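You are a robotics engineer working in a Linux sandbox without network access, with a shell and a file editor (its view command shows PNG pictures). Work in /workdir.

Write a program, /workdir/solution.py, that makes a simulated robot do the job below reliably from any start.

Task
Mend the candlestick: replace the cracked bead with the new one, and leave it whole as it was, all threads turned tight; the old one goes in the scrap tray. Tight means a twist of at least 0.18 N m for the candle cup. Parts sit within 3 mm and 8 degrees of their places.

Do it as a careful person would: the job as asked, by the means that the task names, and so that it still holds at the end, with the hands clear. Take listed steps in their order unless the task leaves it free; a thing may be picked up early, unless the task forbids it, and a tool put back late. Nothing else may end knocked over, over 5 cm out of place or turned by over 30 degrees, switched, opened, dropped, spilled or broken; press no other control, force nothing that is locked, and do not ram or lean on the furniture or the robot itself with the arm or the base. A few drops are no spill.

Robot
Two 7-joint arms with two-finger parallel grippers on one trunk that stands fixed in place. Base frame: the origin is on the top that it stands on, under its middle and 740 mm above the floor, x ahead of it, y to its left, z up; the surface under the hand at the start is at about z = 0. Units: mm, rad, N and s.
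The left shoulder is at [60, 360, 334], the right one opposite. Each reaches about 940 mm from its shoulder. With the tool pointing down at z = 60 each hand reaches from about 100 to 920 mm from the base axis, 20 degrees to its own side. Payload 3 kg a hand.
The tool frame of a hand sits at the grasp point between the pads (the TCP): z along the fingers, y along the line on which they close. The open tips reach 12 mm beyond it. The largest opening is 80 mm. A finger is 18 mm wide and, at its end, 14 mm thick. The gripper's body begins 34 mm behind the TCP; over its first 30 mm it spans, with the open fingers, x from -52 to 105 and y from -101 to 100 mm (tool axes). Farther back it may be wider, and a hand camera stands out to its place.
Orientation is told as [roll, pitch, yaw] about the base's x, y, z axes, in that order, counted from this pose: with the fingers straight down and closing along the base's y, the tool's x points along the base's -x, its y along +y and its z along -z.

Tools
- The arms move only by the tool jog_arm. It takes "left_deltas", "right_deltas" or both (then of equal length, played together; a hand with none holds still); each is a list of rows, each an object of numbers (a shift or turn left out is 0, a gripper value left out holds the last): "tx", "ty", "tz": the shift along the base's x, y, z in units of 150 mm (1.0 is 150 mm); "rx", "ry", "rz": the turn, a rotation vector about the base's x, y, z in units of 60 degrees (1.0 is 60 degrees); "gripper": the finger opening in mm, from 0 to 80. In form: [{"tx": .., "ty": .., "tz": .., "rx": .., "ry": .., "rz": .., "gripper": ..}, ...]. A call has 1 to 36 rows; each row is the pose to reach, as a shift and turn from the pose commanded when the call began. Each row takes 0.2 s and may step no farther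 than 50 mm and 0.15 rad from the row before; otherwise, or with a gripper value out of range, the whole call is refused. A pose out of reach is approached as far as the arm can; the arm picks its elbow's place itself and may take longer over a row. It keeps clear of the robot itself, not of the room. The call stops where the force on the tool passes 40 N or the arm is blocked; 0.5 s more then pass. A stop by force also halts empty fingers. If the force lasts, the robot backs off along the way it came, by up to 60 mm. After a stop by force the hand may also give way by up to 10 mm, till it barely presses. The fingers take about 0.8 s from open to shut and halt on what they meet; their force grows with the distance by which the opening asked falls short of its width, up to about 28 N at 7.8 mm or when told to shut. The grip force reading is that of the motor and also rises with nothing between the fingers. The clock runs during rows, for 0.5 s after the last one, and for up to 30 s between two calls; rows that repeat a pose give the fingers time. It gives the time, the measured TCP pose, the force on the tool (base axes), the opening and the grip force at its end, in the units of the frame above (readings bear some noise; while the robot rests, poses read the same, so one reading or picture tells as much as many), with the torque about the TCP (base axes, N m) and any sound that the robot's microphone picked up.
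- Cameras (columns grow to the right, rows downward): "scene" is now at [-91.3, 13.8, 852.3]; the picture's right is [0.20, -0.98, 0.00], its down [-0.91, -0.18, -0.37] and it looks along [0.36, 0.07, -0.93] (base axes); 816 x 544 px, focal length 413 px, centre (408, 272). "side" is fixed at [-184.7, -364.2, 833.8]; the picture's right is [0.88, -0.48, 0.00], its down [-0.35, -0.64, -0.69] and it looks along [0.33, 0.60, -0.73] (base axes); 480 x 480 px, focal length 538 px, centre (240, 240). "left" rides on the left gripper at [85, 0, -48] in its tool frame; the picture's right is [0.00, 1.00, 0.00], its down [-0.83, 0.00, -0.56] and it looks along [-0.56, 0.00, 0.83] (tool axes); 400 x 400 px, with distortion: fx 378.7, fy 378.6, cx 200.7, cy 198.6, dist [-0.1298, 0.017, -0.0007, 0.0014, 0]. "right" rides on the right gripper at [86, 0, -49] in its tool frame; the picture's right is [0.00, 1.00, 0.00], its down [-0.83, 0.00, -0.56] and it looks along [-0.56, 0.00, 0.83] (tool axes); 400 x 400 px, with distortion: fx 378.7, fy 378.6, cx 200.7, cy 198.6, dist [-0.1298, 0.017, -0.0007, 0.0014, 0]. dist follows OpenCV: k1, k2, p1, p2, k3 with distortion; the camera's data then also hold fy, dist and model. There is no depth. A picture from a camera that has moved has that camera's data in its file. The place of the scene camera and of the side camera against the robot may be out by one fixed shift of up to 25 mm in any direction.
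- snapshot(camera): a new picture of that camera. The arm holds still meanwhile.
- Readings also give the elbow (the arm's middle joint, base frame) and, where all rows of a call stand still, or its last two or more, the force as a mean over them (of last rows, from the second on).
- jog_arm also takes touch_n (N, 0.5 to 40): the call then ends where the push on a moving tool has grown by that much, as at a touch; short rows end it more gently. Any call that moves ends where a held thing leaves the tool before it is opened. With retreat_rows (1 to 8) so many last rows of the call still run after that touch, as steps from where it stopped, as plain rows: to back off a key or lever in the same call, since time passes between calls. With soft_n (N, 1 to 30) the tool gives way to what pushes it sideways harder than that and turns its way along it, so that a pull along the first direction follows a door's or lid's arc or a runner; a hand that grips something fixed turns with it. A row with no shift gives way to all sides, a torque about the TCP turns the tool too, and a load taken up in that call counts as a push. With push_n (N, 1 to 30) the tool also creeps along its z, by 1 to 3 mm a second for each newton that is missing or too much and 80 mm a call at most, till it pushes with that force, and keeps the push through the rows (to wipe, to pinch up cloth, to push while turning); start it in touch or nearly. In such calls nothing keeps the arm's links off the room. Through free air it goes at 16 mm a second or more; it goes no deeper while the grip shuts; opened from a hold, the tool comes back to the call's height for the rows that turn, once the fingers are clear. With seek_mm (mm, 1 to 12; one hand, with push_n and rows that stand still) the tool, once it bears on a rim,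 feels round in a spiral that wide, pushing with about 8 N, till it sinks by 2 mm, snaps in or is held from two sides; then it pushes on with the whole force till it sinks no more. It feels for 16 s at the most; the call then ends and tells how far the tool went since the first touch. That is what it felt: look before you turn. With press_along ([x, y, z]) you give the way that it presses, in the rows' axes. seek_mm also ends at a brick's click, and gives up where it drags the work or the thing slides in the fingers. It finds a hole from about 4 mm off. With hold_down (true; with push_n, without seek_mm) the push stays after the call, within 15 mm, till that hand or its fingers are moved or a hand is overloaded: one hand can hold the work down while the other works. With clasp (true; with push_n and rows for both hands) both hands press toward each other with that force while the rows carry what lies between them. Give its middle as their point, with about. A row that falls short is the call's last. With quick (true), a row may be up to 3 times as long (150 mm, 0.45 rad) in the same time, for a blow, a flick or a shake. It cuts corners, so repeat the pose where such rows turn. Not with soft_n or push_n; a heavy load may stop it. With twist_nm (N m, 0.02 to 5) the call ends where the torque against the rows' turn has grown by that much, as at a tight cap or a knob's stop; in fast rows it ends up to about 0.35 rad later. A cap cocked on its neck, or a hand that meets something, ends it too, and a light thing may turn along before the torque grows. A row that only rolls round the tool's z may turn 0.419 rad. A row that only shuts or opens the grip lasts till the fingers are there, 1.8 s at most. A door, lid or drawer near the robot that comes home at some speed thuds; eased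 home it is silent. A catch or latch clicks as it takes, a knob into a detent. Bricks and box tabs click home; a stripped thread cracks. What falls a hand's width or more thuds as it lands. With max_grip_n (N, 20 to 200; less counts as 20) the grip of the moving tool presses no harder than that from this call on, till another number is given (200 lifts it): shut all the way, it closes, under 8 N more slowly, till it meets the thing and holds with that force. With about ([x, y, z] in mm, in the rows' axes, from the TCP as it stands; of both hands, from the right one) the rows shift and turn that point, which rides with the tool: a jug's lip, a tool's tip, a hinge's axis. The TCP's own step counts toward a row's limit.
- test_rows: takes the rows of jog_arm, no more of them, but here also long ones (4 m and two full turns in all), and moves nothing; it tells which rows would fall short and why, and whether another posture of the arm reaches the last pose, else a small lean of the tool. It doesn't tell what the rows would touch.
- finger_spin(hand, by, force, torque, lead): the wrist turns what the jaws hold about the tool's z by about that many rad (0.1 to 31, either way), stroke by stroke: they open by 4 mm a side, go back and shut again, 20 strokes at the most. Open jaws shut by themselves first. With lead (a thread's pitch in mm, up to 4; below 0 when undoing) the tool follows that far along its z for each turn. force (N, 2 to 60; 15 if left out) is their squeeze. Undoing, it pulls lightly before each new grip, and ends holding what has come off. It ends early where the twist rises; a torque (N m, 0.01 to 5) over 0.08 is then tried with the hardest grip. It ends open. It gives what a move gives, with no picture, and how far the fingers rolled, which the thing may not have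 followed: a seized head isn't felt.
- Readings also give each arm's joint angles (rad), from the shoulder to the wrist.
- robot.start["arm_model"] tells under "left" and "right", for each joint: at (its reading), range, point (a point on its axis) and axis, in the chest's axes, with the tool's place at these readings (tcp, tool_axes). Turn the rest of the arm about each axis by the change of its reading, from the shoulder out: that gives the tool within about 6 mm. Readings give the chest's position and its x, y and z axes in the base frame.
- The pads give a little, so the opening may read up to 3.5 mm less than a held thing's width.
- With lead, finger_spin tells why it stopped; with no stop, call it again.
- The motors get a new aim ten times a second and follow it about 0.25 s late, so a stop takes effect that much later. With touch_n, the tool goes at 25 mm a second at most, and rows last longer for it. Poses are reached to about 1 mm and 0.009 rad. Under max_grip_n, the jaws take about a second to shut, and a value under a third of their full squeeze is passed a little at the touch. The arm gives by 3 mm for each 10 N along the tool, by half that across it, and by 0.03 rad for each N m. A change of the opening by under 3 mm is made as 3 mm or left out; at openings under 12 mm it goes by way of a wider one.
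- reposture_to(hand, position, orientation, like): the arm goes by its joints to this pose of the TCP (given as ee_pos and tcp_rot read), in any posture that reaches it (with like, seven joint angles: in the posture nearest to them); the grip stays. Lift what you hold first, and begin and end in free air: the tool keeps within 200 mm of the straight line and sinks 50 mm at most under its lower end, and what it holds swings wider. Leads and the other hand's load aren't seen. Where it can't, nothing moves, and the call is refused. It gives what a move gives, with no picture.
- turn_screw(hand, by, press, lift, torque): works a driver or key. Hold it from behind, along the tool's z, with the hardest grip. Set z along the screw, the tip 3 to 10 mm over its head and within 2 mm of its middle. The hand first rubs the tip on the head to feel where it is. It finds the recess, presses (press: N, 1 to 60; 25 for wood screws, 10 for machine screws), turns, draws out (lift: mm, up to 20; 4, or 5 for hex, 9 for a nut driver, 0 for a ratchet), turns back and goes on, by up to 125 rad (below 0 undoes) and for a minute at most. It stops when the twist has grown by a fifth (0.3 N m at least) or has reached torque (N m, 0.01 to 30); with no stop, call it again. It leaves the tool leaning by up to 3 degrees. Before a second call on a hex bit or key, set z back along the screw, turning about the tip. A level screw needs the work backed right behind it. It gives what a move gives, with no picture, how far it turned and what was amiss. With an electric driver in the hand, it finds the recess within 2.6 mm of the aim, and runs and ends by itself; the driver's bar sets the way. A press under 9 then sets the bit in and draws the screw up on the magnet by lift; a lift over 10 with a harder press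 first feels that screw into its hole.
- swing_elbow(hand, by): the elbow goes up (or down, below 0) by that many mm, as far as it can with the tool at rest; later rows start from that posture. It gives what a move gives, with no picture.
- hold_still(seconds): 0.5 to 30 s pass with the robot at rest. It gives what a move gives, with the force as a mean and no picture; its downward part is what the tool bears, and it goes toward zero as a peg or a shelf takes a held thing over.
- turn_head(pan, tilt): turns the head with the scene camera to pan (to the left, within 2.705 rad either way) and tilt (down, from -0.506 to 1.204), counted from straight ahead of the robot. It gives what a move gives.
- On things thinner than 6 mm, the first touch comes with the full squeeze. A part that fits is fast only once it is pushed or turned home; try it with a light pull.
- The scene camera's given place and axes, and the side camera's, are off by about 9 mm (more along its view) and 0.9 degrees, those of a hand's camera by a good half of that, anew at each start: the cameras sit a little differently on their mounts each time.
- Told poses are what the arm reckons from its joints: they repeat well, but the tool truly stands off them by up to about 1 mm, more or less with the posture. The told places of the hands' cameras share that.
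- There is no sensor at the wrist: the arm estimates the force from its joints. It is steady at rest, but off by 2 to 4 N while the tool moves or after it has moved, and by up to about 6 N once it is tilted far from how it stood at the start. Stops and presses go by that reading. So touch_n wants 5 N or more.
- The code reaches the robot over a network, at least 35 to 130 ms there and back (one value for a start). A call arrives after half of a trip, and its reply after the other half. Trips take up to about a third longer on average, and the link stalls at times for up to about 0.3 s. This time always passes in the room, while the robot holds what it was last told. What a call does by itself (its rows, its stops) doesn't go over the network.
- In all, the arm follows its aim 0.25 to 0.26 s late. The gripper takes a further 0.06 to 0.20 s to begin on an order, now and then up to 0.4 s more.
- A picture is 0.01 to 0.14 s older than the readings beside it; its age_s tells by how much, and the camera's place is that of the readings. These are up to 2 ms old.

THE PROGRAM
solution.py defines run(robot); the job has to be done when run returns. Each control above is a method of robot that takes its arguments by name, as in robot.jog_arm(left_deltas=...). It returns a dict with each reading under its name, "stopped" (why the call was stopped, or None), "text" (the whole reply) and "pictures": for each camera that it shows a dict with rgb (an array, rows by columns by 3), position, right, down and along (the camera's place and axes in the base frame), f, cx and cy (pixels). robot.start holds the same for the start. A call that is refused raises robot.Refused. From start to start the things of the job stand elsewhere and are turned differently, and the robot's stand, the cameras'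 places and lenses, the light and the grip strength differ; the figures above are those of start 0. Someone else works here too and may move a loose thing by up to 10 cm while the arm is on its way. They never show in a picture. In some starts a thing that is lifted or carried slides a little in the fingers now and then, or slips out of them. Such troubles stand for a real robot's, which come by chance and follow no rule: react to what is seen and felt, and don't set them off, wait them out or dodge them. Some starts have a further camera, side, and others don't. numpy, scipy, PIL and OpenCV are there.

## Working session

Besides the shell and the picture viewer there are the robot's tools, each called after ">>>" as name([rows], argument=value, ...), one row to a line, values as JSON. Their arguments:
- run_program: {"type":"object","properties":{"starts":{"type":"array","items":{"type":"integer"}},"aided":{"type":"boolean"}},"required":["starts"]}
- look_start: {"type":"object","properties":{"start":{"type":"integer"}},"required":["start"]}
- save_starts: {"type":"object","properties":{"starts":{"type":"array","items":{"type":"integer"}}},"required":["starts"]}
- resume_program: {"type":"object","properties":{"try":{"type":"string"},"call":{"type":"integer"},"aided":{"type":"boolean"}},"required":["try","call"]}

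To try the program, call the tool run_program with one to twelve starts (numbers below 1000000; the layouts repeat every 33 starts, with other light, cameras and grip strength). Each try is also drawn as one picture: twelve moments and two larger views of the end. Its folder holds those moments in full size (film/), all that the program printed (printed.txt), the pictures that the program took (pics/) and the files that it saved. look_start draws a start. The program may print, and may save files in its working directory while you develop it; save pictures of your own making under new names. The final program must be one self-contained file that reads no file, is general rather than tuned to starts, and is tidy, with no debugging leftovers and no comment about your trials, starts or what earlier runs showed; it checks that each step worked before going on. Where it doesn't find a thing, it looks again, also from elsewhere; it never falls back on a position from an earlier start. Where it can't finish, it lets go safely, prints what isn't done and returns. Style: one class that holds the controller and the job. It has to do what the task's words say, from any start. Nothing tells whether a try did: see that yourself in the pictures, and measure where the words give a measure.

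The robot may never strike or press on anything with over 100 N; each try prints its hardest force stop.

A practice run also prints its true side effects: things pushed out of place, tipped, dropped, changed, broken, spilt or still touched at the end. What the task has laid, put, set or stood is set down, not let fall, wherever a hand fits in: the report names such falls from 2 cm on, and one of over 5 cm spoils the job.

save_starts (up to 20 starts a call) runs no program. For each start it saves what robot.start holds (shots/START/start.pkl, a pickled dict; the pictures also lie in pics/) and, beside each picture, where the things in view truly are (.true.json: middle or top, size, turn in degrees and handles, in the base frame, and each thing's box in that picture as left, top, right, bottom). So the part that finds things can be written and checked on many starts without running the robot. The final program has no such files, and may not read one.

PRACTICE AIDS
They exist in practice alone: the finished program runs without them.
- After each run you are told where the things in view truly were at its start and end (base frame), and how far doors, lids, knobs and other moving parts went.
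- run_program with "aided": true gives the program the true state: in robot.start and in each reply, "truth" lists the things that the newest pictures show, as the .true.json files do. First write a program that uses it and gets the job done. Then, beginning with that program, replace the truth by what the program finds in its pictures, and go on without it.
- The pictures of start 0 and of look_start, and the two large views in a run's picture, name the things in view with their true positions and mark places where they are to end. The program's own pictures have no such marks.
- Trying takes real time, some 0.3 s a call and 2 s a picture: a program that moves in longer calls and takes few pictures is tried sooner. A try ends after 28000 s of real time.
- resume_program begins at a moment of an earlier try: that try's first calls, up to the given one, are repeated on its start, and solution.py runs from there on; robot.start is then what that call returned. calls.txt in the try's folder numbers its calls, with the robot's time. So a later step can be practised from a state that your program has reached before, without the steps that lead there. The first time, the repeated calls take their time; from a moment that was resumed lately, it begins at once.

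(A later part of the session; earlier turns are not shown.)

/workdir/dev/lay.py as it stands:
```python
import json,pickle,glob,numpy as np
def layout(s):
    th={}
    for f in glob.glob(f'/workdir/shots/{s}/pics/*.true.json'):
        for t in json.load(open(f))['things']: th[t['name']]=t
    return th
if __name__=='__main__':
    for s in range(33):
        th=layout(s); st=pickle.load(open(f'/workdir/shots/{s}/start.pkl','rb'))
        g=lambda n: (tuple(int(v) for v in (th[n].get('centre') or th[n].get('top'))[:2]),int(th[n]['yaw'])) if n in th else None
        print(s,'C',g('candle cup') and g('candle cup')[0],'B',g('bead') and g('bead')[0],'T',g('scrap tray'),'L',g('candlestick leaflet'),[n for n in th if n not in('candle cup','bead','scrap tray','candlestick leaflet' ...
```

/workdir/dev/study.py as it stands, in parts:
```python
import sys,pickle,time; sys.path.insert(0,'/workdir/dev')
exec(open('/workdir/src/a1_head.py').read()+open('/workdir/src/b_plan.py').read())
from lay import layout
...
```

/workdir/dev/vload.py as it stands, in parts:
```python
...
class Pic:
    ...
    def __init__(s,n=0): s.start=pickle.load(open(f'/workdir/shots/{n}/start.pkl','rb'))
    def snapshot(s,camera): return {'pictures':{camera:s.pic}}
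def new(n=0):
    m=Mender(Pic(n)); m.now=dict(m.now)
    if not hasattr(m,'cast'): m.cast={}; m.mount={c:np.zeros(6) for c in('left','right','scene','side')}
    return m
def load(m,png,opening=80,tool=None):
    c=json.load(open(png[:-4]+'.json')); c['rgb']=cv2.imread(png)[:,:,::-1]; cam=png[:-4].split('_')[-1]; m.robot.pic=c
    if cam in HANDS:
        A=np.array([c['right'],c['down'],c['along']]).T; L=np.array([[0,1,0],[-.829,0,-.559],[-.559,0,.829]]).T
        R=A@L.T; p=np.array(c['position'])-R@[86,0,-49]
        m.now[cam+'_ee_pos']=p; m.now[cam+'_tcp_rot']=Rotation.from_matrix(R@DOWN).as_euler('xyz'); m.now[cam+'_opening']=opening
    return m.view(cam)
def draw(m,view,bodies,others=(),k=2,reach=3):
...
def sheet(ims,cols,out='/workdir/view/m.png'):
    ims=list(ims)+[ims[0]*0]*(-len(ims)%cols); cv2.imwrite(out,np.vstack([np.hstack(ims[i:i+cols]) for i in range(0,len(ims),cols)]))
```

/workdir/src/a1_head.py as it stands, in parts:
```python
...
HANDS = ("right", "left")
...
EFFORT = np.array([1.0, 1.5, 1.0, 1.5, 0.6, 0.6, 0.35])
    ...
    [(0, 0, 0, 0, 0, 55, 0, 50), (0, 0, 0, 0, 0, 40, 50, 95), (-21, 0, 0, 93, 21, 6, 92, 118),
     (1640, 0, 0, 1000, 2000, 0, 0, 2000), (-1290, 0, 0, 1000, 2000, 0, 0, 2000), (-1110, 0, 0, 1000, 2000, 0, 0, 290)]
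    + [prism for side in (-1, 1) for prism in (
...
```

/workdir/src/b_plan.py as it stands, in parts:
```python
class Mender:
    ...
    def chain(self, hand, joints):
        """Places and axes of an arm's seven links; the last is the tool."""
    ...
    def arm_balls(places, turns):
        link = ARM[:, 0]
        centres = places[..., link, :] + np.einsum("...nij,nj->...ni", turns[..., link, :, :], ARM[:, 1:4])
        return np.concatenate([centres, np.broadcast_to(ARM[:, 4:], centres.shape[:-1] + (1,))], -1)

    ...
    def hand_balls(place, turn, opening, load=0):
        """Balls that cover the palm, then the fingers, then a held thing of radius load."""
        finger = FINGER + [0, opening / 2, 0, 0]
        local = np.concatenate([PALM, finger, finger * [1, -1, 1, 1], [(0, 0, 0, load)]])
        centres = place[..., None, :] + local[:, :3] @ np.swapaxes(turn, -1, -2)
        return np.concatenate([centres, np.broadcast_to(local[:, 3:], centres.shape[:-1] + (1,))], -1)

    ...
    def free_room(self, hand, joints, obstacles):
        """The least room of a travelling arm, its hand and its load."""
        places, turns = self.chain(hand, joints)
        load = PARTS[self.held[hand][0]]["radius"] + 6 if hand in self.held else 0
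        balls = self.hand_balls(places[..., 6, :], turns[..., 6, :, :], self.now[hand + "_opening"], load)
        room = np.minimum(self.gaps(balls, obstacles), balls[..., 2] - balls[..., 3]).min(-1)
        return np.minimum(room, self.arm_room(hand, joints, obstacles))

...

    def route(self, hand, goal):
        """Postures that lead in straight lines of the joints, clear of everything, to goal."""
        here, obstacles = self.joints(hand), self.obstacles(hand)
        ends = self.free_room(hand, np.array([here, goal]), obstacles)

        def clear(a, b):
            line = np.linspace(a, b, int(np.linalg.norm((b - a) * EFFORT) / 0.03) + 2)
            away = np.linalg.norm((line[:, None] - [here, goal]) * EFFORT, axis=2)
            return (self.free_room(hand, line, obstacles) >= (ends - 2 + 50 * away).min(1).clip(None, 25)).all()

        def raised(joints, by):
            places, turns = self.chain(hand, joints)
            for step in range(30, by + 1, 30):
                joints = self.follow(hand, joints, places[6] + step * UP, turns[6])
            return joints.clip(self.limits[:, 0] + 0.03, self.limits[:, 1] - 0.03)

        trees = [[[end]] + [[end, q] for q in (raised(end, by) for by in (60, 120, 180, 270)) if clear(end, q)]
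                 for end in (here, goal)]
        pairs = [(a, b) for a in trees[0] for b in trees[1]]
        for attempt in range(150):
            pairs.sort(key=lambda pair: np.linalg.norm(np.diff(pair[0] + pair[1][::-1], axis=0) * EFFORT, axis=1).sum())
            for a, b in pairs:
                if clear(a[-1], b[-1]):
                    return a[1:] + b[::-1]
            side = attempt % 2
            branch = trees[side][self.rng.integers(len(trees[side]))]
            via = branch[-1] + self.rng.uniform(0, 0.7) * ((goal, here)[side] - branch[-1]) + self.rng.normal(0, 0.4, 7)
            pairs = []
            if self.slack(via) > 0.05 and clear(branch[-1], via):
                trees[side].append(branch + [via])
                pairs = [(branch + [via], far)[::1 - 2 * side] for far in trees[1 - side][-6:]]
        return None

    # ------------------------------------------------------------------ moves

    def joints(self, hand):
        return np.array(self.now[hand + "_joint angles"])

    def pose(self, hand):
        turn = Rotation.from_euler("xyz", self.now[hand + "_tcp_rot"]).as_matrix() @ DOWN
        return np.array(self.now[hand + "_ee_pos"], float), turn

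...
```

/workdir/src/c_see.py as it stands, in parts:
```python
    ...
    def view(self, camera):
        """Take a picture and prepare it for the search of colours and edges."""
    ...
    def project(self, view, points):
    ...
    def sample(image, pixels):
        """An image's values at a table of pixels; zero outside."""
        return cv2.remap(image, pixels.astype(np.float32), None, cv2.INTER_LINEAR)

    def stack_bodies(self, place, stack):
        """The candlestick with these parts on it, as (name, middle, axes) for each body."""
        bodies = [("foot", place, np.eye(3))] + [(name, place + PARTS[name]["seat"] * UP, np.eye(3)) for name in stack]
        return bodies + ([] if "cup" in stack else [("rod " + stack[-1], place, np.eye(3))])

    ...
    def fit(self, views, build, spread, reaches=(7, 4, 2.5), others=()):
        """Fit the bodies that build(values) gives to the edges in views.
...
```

```bash
cd /workdir; ls -la --time-style=full-iso runs/015* | grep -E "runs|solution|printed|data"; cat runs/015*/printed.txt
```

```text
runs/015_start22:
-rw-r--r--  1 agent agent 14528351 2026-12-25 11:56:24.438910435 +0000 data.pkl
-rw-r--r--  1 agent agent     1727 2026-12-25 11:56:23.206910383 +0000 printed.txt
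-rw-r--r--  1 agent agent    33076 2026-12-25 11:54:04.355866822 +0000 solution.py
runs/015_start7:
-rw-r--r--  1 agent agent 14530135 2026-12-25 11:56:16.978910121 +0000 data.pkl
-rw-r--r--  1 agent agent     1742 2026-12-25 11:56:15.723245333 +0000 printed.txt
-rw-r--r--  1 agent agent    33076 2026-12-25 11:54:03.450926885 +0000 solution.py
right True 10.6
left True 15.7
stick [204. 142. 135.] 200 0.0 1 36 35.2 None [-0.04  0.52  1.45  2.14 -0.62  1.02 -3.24]
stick [204. 142. 135.] 200 0.0 2 61 42.9 None [ 0.38 -0.06  0.93  2.34  0.07  0.85  0.46]
stick [204. 142. 135.] 200 0.0 2 74 45.9 None [ 0.41 -0.02  0.83  2.31  0.02  0.85 -1.07]
stick [219. 152. 150.] 150 0.5 1 40 48.8 None [ 1.02  0.51  0.4   1.66 -0.32  1.51 -0.18]
stick [219. 152. 150.] 150 0.5 1 36 55.1 None [ 1.2   0.15  0.27  2.23 -0.7   0.93 -1.06]
stick [219. 152. 150.] 150 0.5 1 182 60.7 None [ 0.91 -0.05  0.3   2.67 -0.47  0.02 -2.62]
stick [204. 142. 170.] 135 -0.75 11 691 65.8 None [ 0.68  0.22  0.34  2.14  0.71  1.15 -2.28]
stick [204. 142. 120.] 150 -0.75 10 593 68.1 None [ 0.57  0.23  0.44  2.3   0.88  0.91 -2.28]
stick [204. 142.  60.] 175 -0.75 9 350 69.6 None [ 0.34  0.3   0.66  2.43  1.11  0.63 -2.36]
stick [204. 142. 110.] 230 -0.75 9 361 71.2 None [ 0.05  0.1   0.82  2.47  1.    0.83 -2.28]
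stick [204. 142.  30.] 200 -0.6 9 391 72.7 None [ 0.33  0.31  0.7   2.45  0.92  0.5  -2.2 ]
mast [75.  0. 70.] 200 0.7 2 111 79.0 None [0.37 0.06 0.8  2.48 0.52 1.17 0.53]
mast [75.  0. 70.] 220 0.5 1 74 80.3 None [ 0.45 -0.16  0.86  2.52  0.5   1.16  0.47]
mast [75.  0. 70.] 220 0.3 2 69 83.7 None [ 1.32 -0.4   0.15  2.87  0.58  0.64  1.5 ]
mast [75.  0. 70.] 180 0.9 0 75 90.6 None [0.74 0.14 0.29 2.52 0.77 1.18 0.46]
mast [60.  0. 70.] 210 -0.6 2 115 97.7 None [ 0.78  0.1   0.39  2.45  0.47  1.06 -2.6 ]
mast [60.  0. 70.] 210 -0.6 2 53 100.5 None [ 0.3  -0.48  0.87  2.95  1.35  0.98 -2.44]
mast [60.  0. 70.] 210 -0.6 2 48 104.9 None [ 0.94  0.35  0.5   2.12  0.01  1.29 -2.84]
tray [ 225. -161.    0.] 300 0.5 4 537 111.6 None [ 0.86 -0.32  0.07  2.7  -0.04  1.26 -0.11]
right False 7.7
left False 11.0
stick [215. 126. 135.] 200 0.0 1 39 29.7 None [-0.12  0.97  1.64  2.14 -1.02  1.31 -3.01]
stick [215. 126. 135.] 200 0.0 2 72 38.0 None [ 0.34 -0.13  0.94  2.38  0.13  0.84  0.38]
stick [215. 126. 135.] 200 0.0 0 89 40.5 None [ 0.52 -0.08  0.7   2.37  0.07  0.84 -0.83]
stick [230. 136. 150.] 150 0.5 1 64 43.3 None [ 0.93  0.48  0.47  1.72 -0.35  1.49 -0.18]
stick [230. 136. 150.] 150 0.5 1 38 46.4 None [ 1.03  0.11  0.42  2.28 -0.72  0.9  -1.06]
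stick [230. 136. 150.] 150 0.5 1 182 51.7 None [ 1.08 -0.08  0.09  2.71 -0.48  0.   -2.65]
stick [215. 126. 170.] 135 -0.75 10 746 56.4 None [ 1.52  0.11 -0.55  2.31  0.96  1.07 -2.28]
stick [215. 126. 120.] 150 -0.75 16 545 60.8 None [ 1.31  0.7  -0.15  1.44  0.18  1.76 -3.06]
stick [215. 126.  60.] 175 -0.75 17 321 62.5 None [ 1.09  0.89  0.26  1.28 -0.18  1.75 -3.07]
stick [215. 126. 110.] 230 -0.75 8 319 69.6 None [ 1.26 -0.09 -0.38  2.66  1.25  0.71 -2.28]
stick [215. 126.  30.] 200 -0.6 7 317 72.3 None [ 1.52  0.13 -0.35  2.61  1.8   0.4  -2.36]
mast [75.  0. 70.] 200 0.7 0 111 78.0 None [ 1.4  -0.07 -0.28  2.62  0.71  1.06  0.62]
mast [75.  0. 70.] 220 0.5 1 74 79.7 None [ 1.15 -0.11  0.16  2.53  0.41  1.12  0.55]
mast [75.  0. 70.] 220 0.3 2 69 83.0 None [ 1.49 -0.41 -0.04  2.88  0.48  0.61  1.57]
mast [75.  0. 70.] 180 0.9 1 40 85.3 None [ 1.65  0.02 -0.67  2.7   1.03  1.09  0.46]
mast [60.  0. 70.] 210 -0.6 0 115 91.9 None [ 1.83 -0.03 -0.72  2.61  0.65  0.96 -2.52]
mast [60.  0. 70.] 210 -0.6 0 53 97.0 None [ 2.49 -0.81 -1.25  2.86  2.2  -0.34 -3.27]
mast [60.  0. 70.] 210 -0.6 2 24 101.3 None [ 1.66  0.32 -0.25  2.11  0.22  1.32 -3.02]
tray [  40. -154.    0.] 300 0.5 5 170 108.6 None [ 1.78 -0.53 -0.25  2.87  0.01  1.27  0.28]
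```

```bash
cd /workdir; head -32 runs/015_start7/calls.txt | cut -c1-420; ls runs/015_start7/film; python3 -c "
import pickle
st=pickle.load(open('shots/7/start.pkl','rb'))
for k,v in st.items():
    if k.startswith(('left','right')): print(k,v)"
```

```text
1 1.5 s reposture_to
2 2.9 s reposture_to
3 4.6 s reposture_to
4 6.3 s reposture_to
5 7.7 s reposture_to
6 9.4 s reposture_to
7 11.0 s reposture_to
8 12.1 s turn_head
9 12.2 s snapshot
10 13.7 s turn_head
11 13.8 s snapshot
12 15.8 s turn_head
13 15.9 s snapshot
14 17.4 s turn_head
15 17.5 s snapshot
16 18.8 s reposture_to
17 20.0 s reposture_to
18 22.4 s reposture_to
19 24.4 s reposture_to
20 26.4 s reposture_to
21 28.5 s reposture_to
22 29.7 s reposture_to
23 29.8 s snapshot
24 30.9 s reposture_to
25 34.0 s reposture_to
26 37.0 s reposture_to
27 38.0 s reposture_to
28 38.1 s snapshot
29 40.5 s reposture_to
30 40.6 s snapshot
31 42.0 s reposture_to
32 43.3 s reposture_to
00_0s.png
01_12s.png
02_14s.png
03_17s.png
04_30s.png
05_43s.png
06_51s.png
07_62s.png
08_75s.png
09_88s.png
10_101s.png
11_109s.png
left_ee_pos [397.8, 429.4, 374.8]
left_tcp_rot [-0.002, 0.0, 0.002]
left_contact_force [0.0, 0.0, 0.0]
left_moment [0.0, 0.0, 0.0]
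left_opening 80.1
left_grip_force 0.1
left_joint angles [-0.157, -0.674, -0.038, 2.585, -0.024, 1.23, -0.18]
left_elbow [-71.9, 342.0, 632.1]
right_ee_pos [484.9, 9.7, 313.5]
right_tcp_rot [0.0, 0.0, 0.0]
right_contact_force [0.0, 0.0, 0.0]
right_moment [0.0, 0.0, 0.0]
right_opening 80.1
right_grip_force 0.0
right_joint angles [0.635, 0.065, 0.08, 2.039, -0.005, 1.038, 0.719]
right_elbow [138.0, -293.9, 644.0]
```

View /workdir/runs/015_start7/film.png

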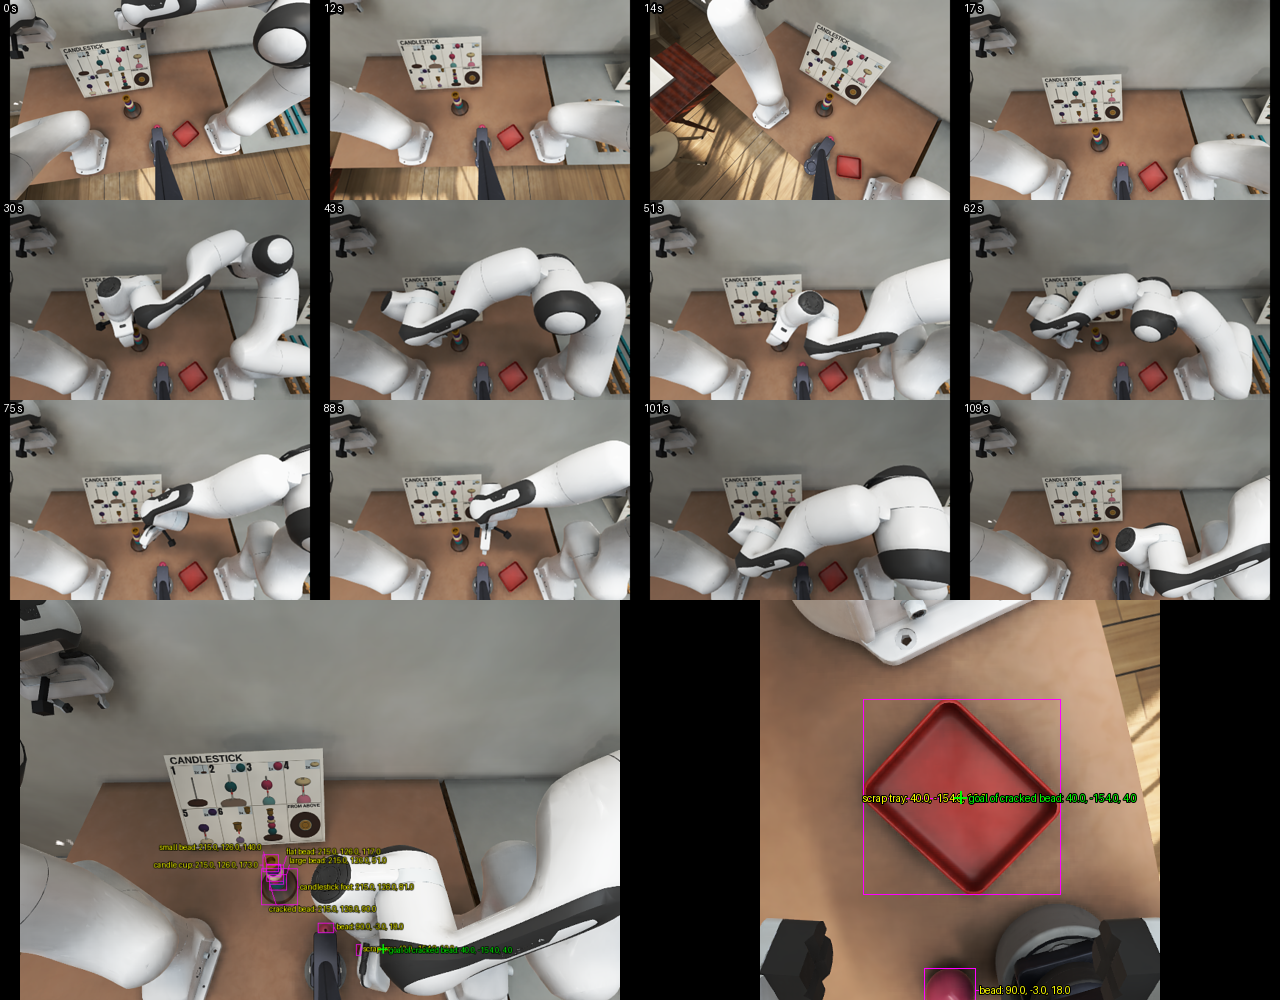

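```bash
cd /workdir; cat > dev/t2.py <<'E'
from vload import *
from lay import layout
recs=pickle.load(open('/workdir/runs/015_start7/data.pkl','rb')); m=new(7); m.now=recs[0]['now']; print(m.now['text'][:1500])
for h in HANDS:
    P,F=m.chain(h,m.joints(h)); b=np.concatenate([m.arm_balls(P,F),m.hand_balls(P[6],F[6],80)]); print(h,m.joints(h),P[6],(b[:,0]+b[:,3]).max(),b[(b[:,0]+b[:,3]).argmax()])
ims=[]
for s in range(33):
    m=new(s); st=m.robot.start; m.robot.pic=st['pictures']['scene']; v=m.view('scene')
    X,Y=np.meshgrid(np.arange(800,-300,-4.),np.arange(700,-700,-4.),indexing='ij')
    im=m.sample(v['rgb'],m.project(v,np.stack([X,Y,0*X],-1)))[:,:,::-1].astype(np.uint8).copy()
    for x in (0,500,600,700): im[int((800-x)/4),::4]=(0,255,0)
    mx=[]
    for h in HANDS:
        P,F=m.chain(h,m.joints(h)); b=np.concatenate([m.arm_balls(P,F),m.hand_balls(P[6],F[6],80)]); mx.append(int((b[:,0]+b[:,3]).max()))
    cv2.putText(im,f'{s} {mx}',(2,14),0,.5,(0,255,255)); ims.append(im)
sheet(ims,6)
E
cd dev; python3 t2.py
```

```text
clock: 12.1
left_ee_pos: [545.8, 579.1, 378.6]
left_tcp_rot: [-0.096, 0.019, 0.037]
left_contact_force: [-0.6, -0.5, 2.2]
left_moment: [0.16, -0.12, 0.02]
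left_opening: 80.1
left_grip_force: 0.2
left_joint angles: [0.621, -0.086, -1.042, 1.988, 0.009, 1.251, -0.384]
left_elbow: [113.2, 410.0, 652.0]
right_ee_pos: [565.4, -528.3, 772.3]
right_tcp_rot: [0.674, -0.93, -1.007]
right_contact_force: [-0.9, -0.6, -3.6]
right_moment: [-0.21, -0.51, 0.04]
right_opening: 79.8
right_grip_force: 0.0
right_joint angles: [0.07, -0.464, -0.297, 1.864, -0.141, 0.639, 0.443]
right_elbow: [-9.0, -389.0, 652.1]
chest position: [0.1, -0.0, 333.9]
chest axes: [[1.0, 0.0, 0.0001], [0.0, 1.0, 0.0], [-0.0001, 0.0, 1.0]]
head pan, tilt: [-0.002, 1.199]
stops so far: 2, the hardest at 40 N
right [ 0.07  -0.464 -0.297  1.864 -0.141  0.639  0.443] [ 565.95848909 -527.65641302  771.64402679] 595.9900860746027 [ 586.99008607 -488.69682998  787.70088879    9.        ]
left [ 0.621 -0.086 -1.042  1.988  0.009  1.251 -0.384] [546.10069406 578.6719036  378.44721564] 603.2542406534131 [587.25424065 587.49159615 453.31108294  16.        ]
```

View /workdir/view/m.png

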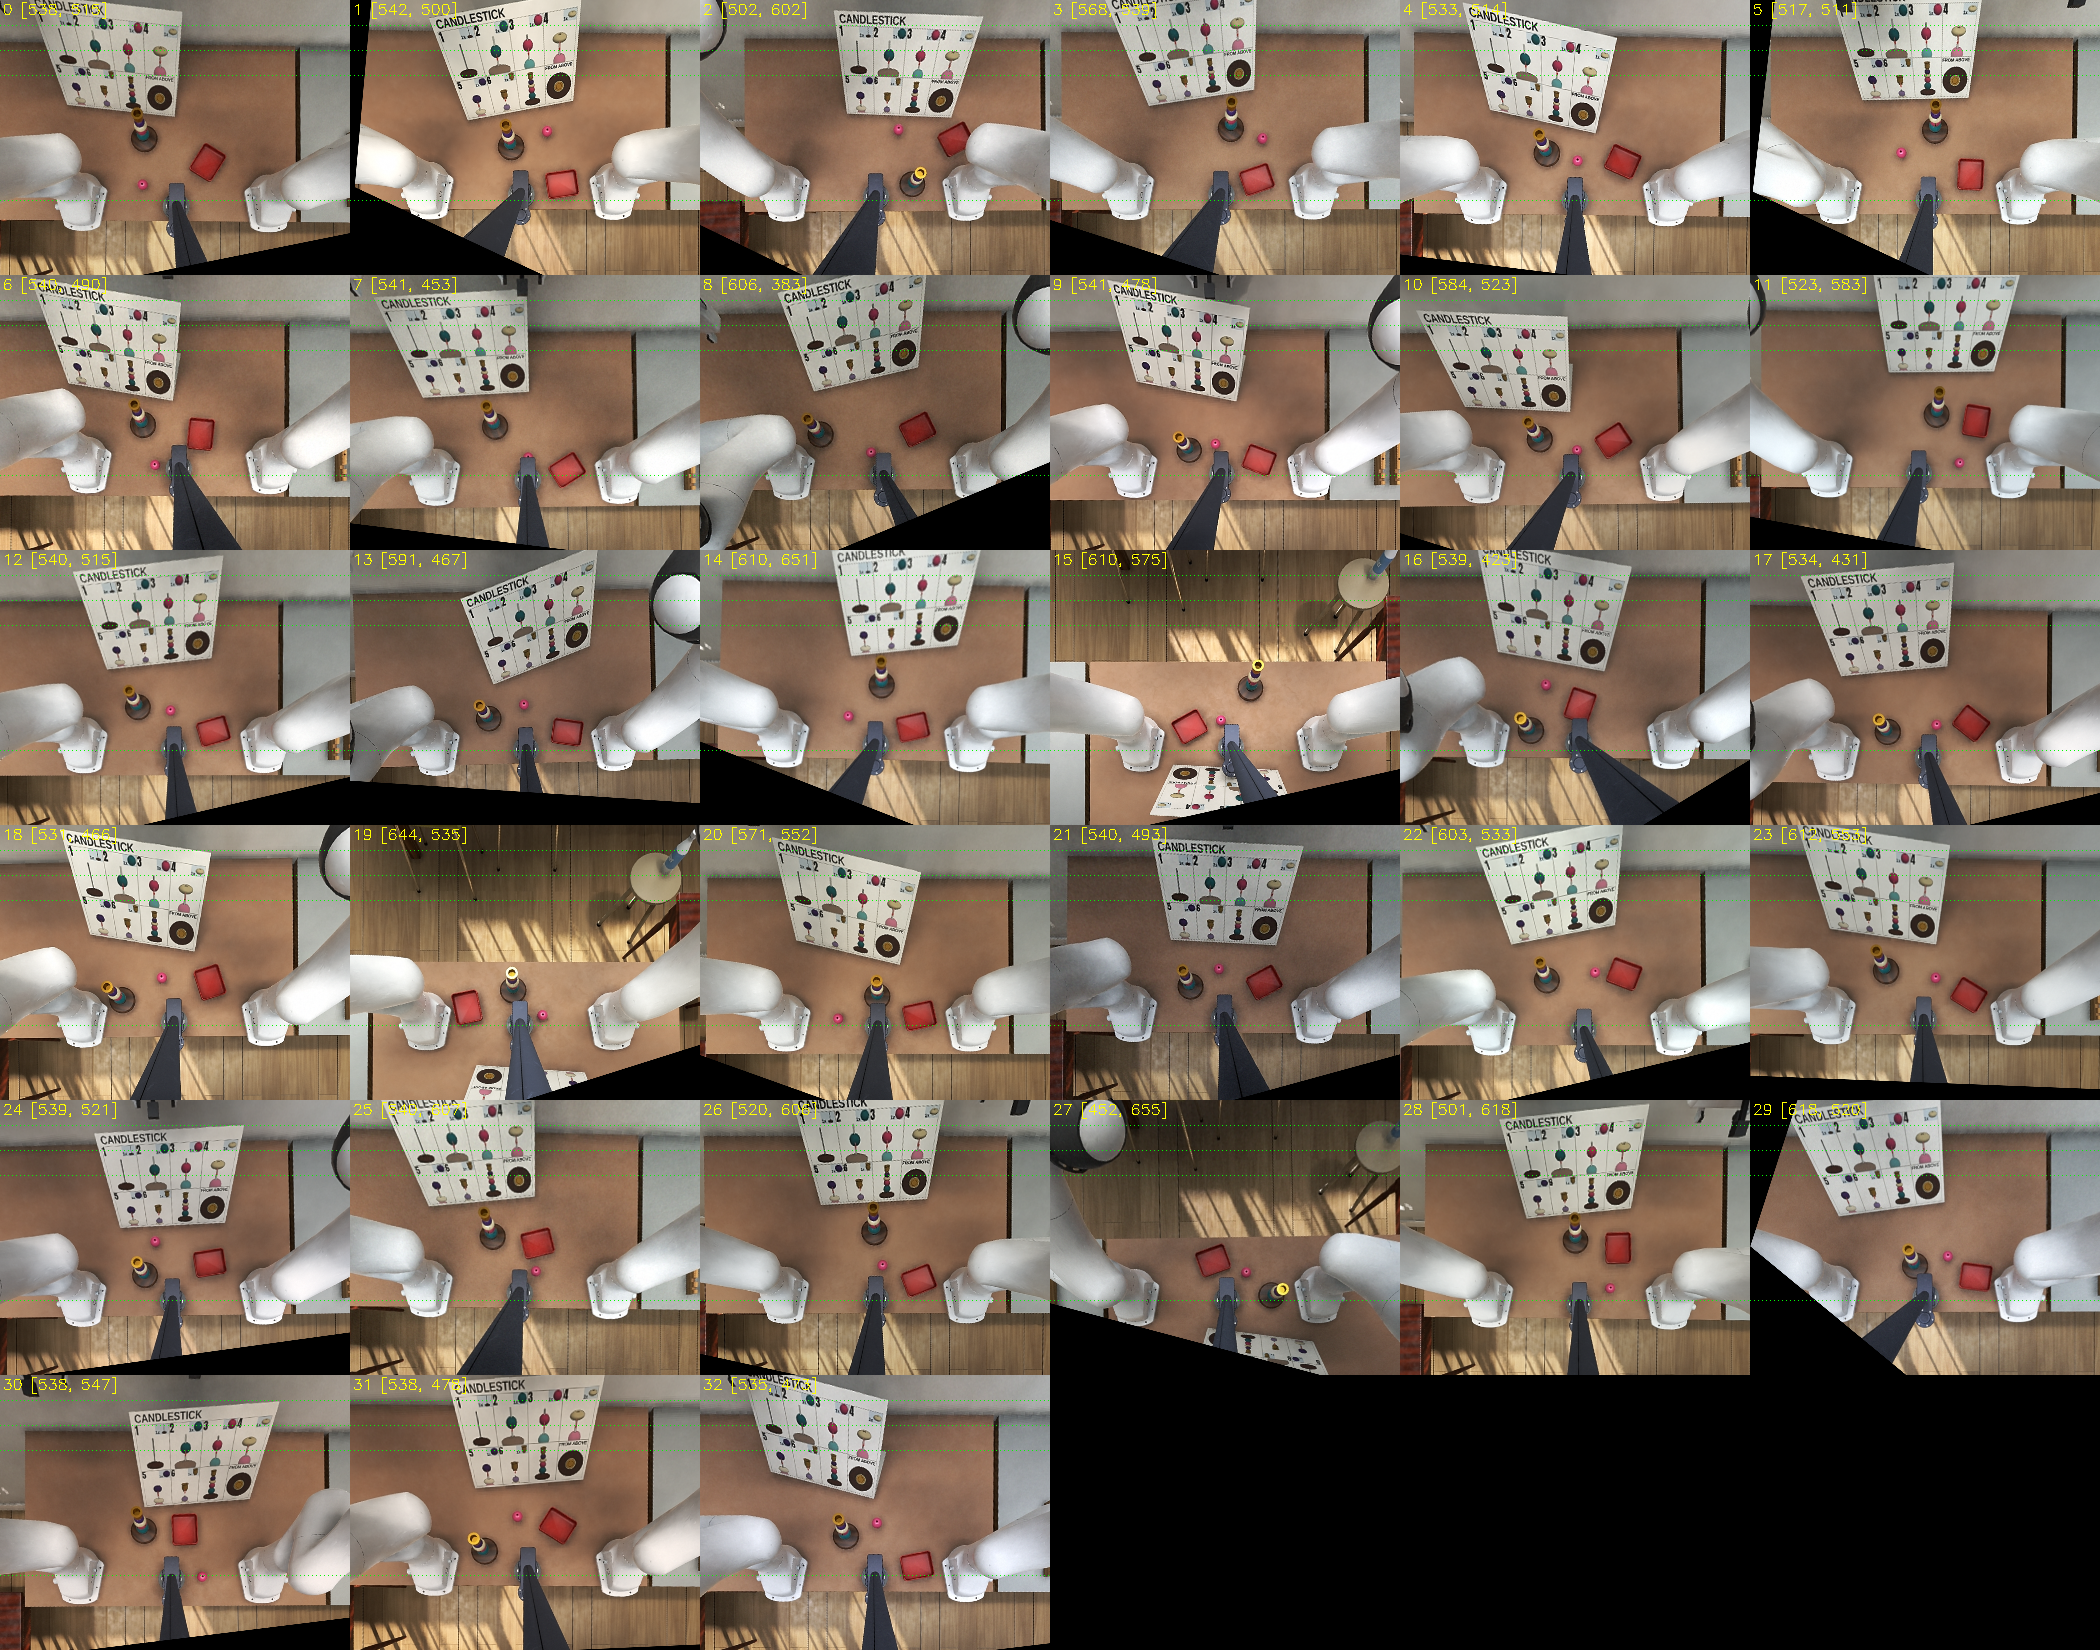

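```bash
cd /workdir; python3 - <<'E'
s=open('src/a1_head.py').read()
s=s.replace("(1640, 0, 0, 1000","(1550, 0, 0, 1000")
open('src/a1_head.py','w').write(s)
s=open('src/b_plan.py').read()
a=s.index("    def route(self"); b=s.index("    # ------------------------------------------------------------------ moves")
s=s[:a]+'''    def route(self, hand, goal):
        """Postures that lead in straight lines of the joints, clear of everything, to goal."""
        here, obstacles = self.joints(hand), self.obstacles(hand)
        ends = self.free_room(hand, np.array([here, goal]), obstacles)
        steps = np.linalg.norm((goal - here) * EFFORT) / 0.03

        def shortfall(knots, count):
            lines = np.concatenate(np.linspace(knots[:, :-1], knots[:, 1:], int(count) + 3), 1)
            away = np.linalg.norm((lines[..., None, :] - [here, goal]) * EFFORT, axis=-1)
            return ((ends - 2 + 40 * away).min(-1).clip(None, 25) - self.free_room(hand, lines, obstacles)).clip(0)

        if not shortfall(np.array([[here, goal]]), steps).any():
            return [goal]
        for vias in (1, 2, 3):
            best = mean = np.linspace(here, goal, vias + 2)
            spread = np.pad(np.full((vias, 7), 0.2 + 0.1 * vias), ((1, 1), (0, 0)))
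            for turn in range(12):
                knots = np.concatenate([[best], mean + spread * self.rng.normal(size=(47,) + mean.shape)])
                knots[:, 1:-1] = knots[:, 1:-1].clip(self.limits[:, 0] + 0.06, self.limits[:, 1] - 0.06)
                short = shortfall(knots, min(steps / 2, 24) / (vias + 1) + 3)
                length = np.linalg.norm(np.diff(knots, axis=1) * EFFORT, axis=2).sum(1)
                elite = knots[np.argsort(length + 0.1 * short.max(1) + 0.3 * short.mean(1))[:8]]
                best, mean, spread = elite[0], elite.mean(0), 0.5 * spread + 0.6 * elite.std(0)
                if turn >= 3 and shortfall(best[None], steps / vias + 10).max() < 1.5:
                    return list(best[1:])
        return None

'''+s[b:]
open('src/b_plan.py','w').write(s)
E
cat > dev/t3.py <<'E'
from vload import *
run=sys.argv[1]; n=int(run.split('start')[1]); recs=pickle.load(open(f'/workdir/runs/{run}/data.pkl','rb')); m=new(n)
from lay import layout
S=np.array([*layout(n)['candle cup']['centre'][:2],0.])
views=[]
for r in recs:
    if r['tag']=='stick': m.now=r['now']; m.robot.pic=r['pic']; views.append(m.view(r['cam']))
def build(x):
    m.mount['right']=x[:6].copy(); B=m.stack_bodies(S+[*x[6:8],0],m.stack)
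    return [B[0]]+[(nm,c+[*x[8+2*i:10+2*i],0],a) for i,(nm,c,a) in enumerate(B[1:])]
t0=time.time()
x,sup=m.fit(views,build,np.r_[[5]*3,[.01]*3,5,5,[.4]*10],reaches=(24,14,8,4,2.5)); B=build(x); print(x.round(3),sup,time.time()-t0)
sheet([draw(m,v,B) for v in views[:6]],3); sheet([draw(m,v,B) for v in views[6:]],3,'/workdir/view/m2.png')
E
cd dev; python3 t3.py 015_start22
```

```text
[-3.372e+00  3.402e+00  1.417e+00 -1.000e-03 -2.000e-03 -4.000e-03
 -5.360e-01  5.010e-01 -5.610e-01 -2.090e-01 -5.910e-01 -3.230e-01
 -2.770e-01 -3.050e-01 -4.260e-01 -3.500e-01 -4.180e-01 -3.470e-01] [[552. 301.]
 [252. 229.]
 [232. 211.]
 [368. 296.]
 [241. 196.]
 [973. 663.]] 3.960238218307495
```

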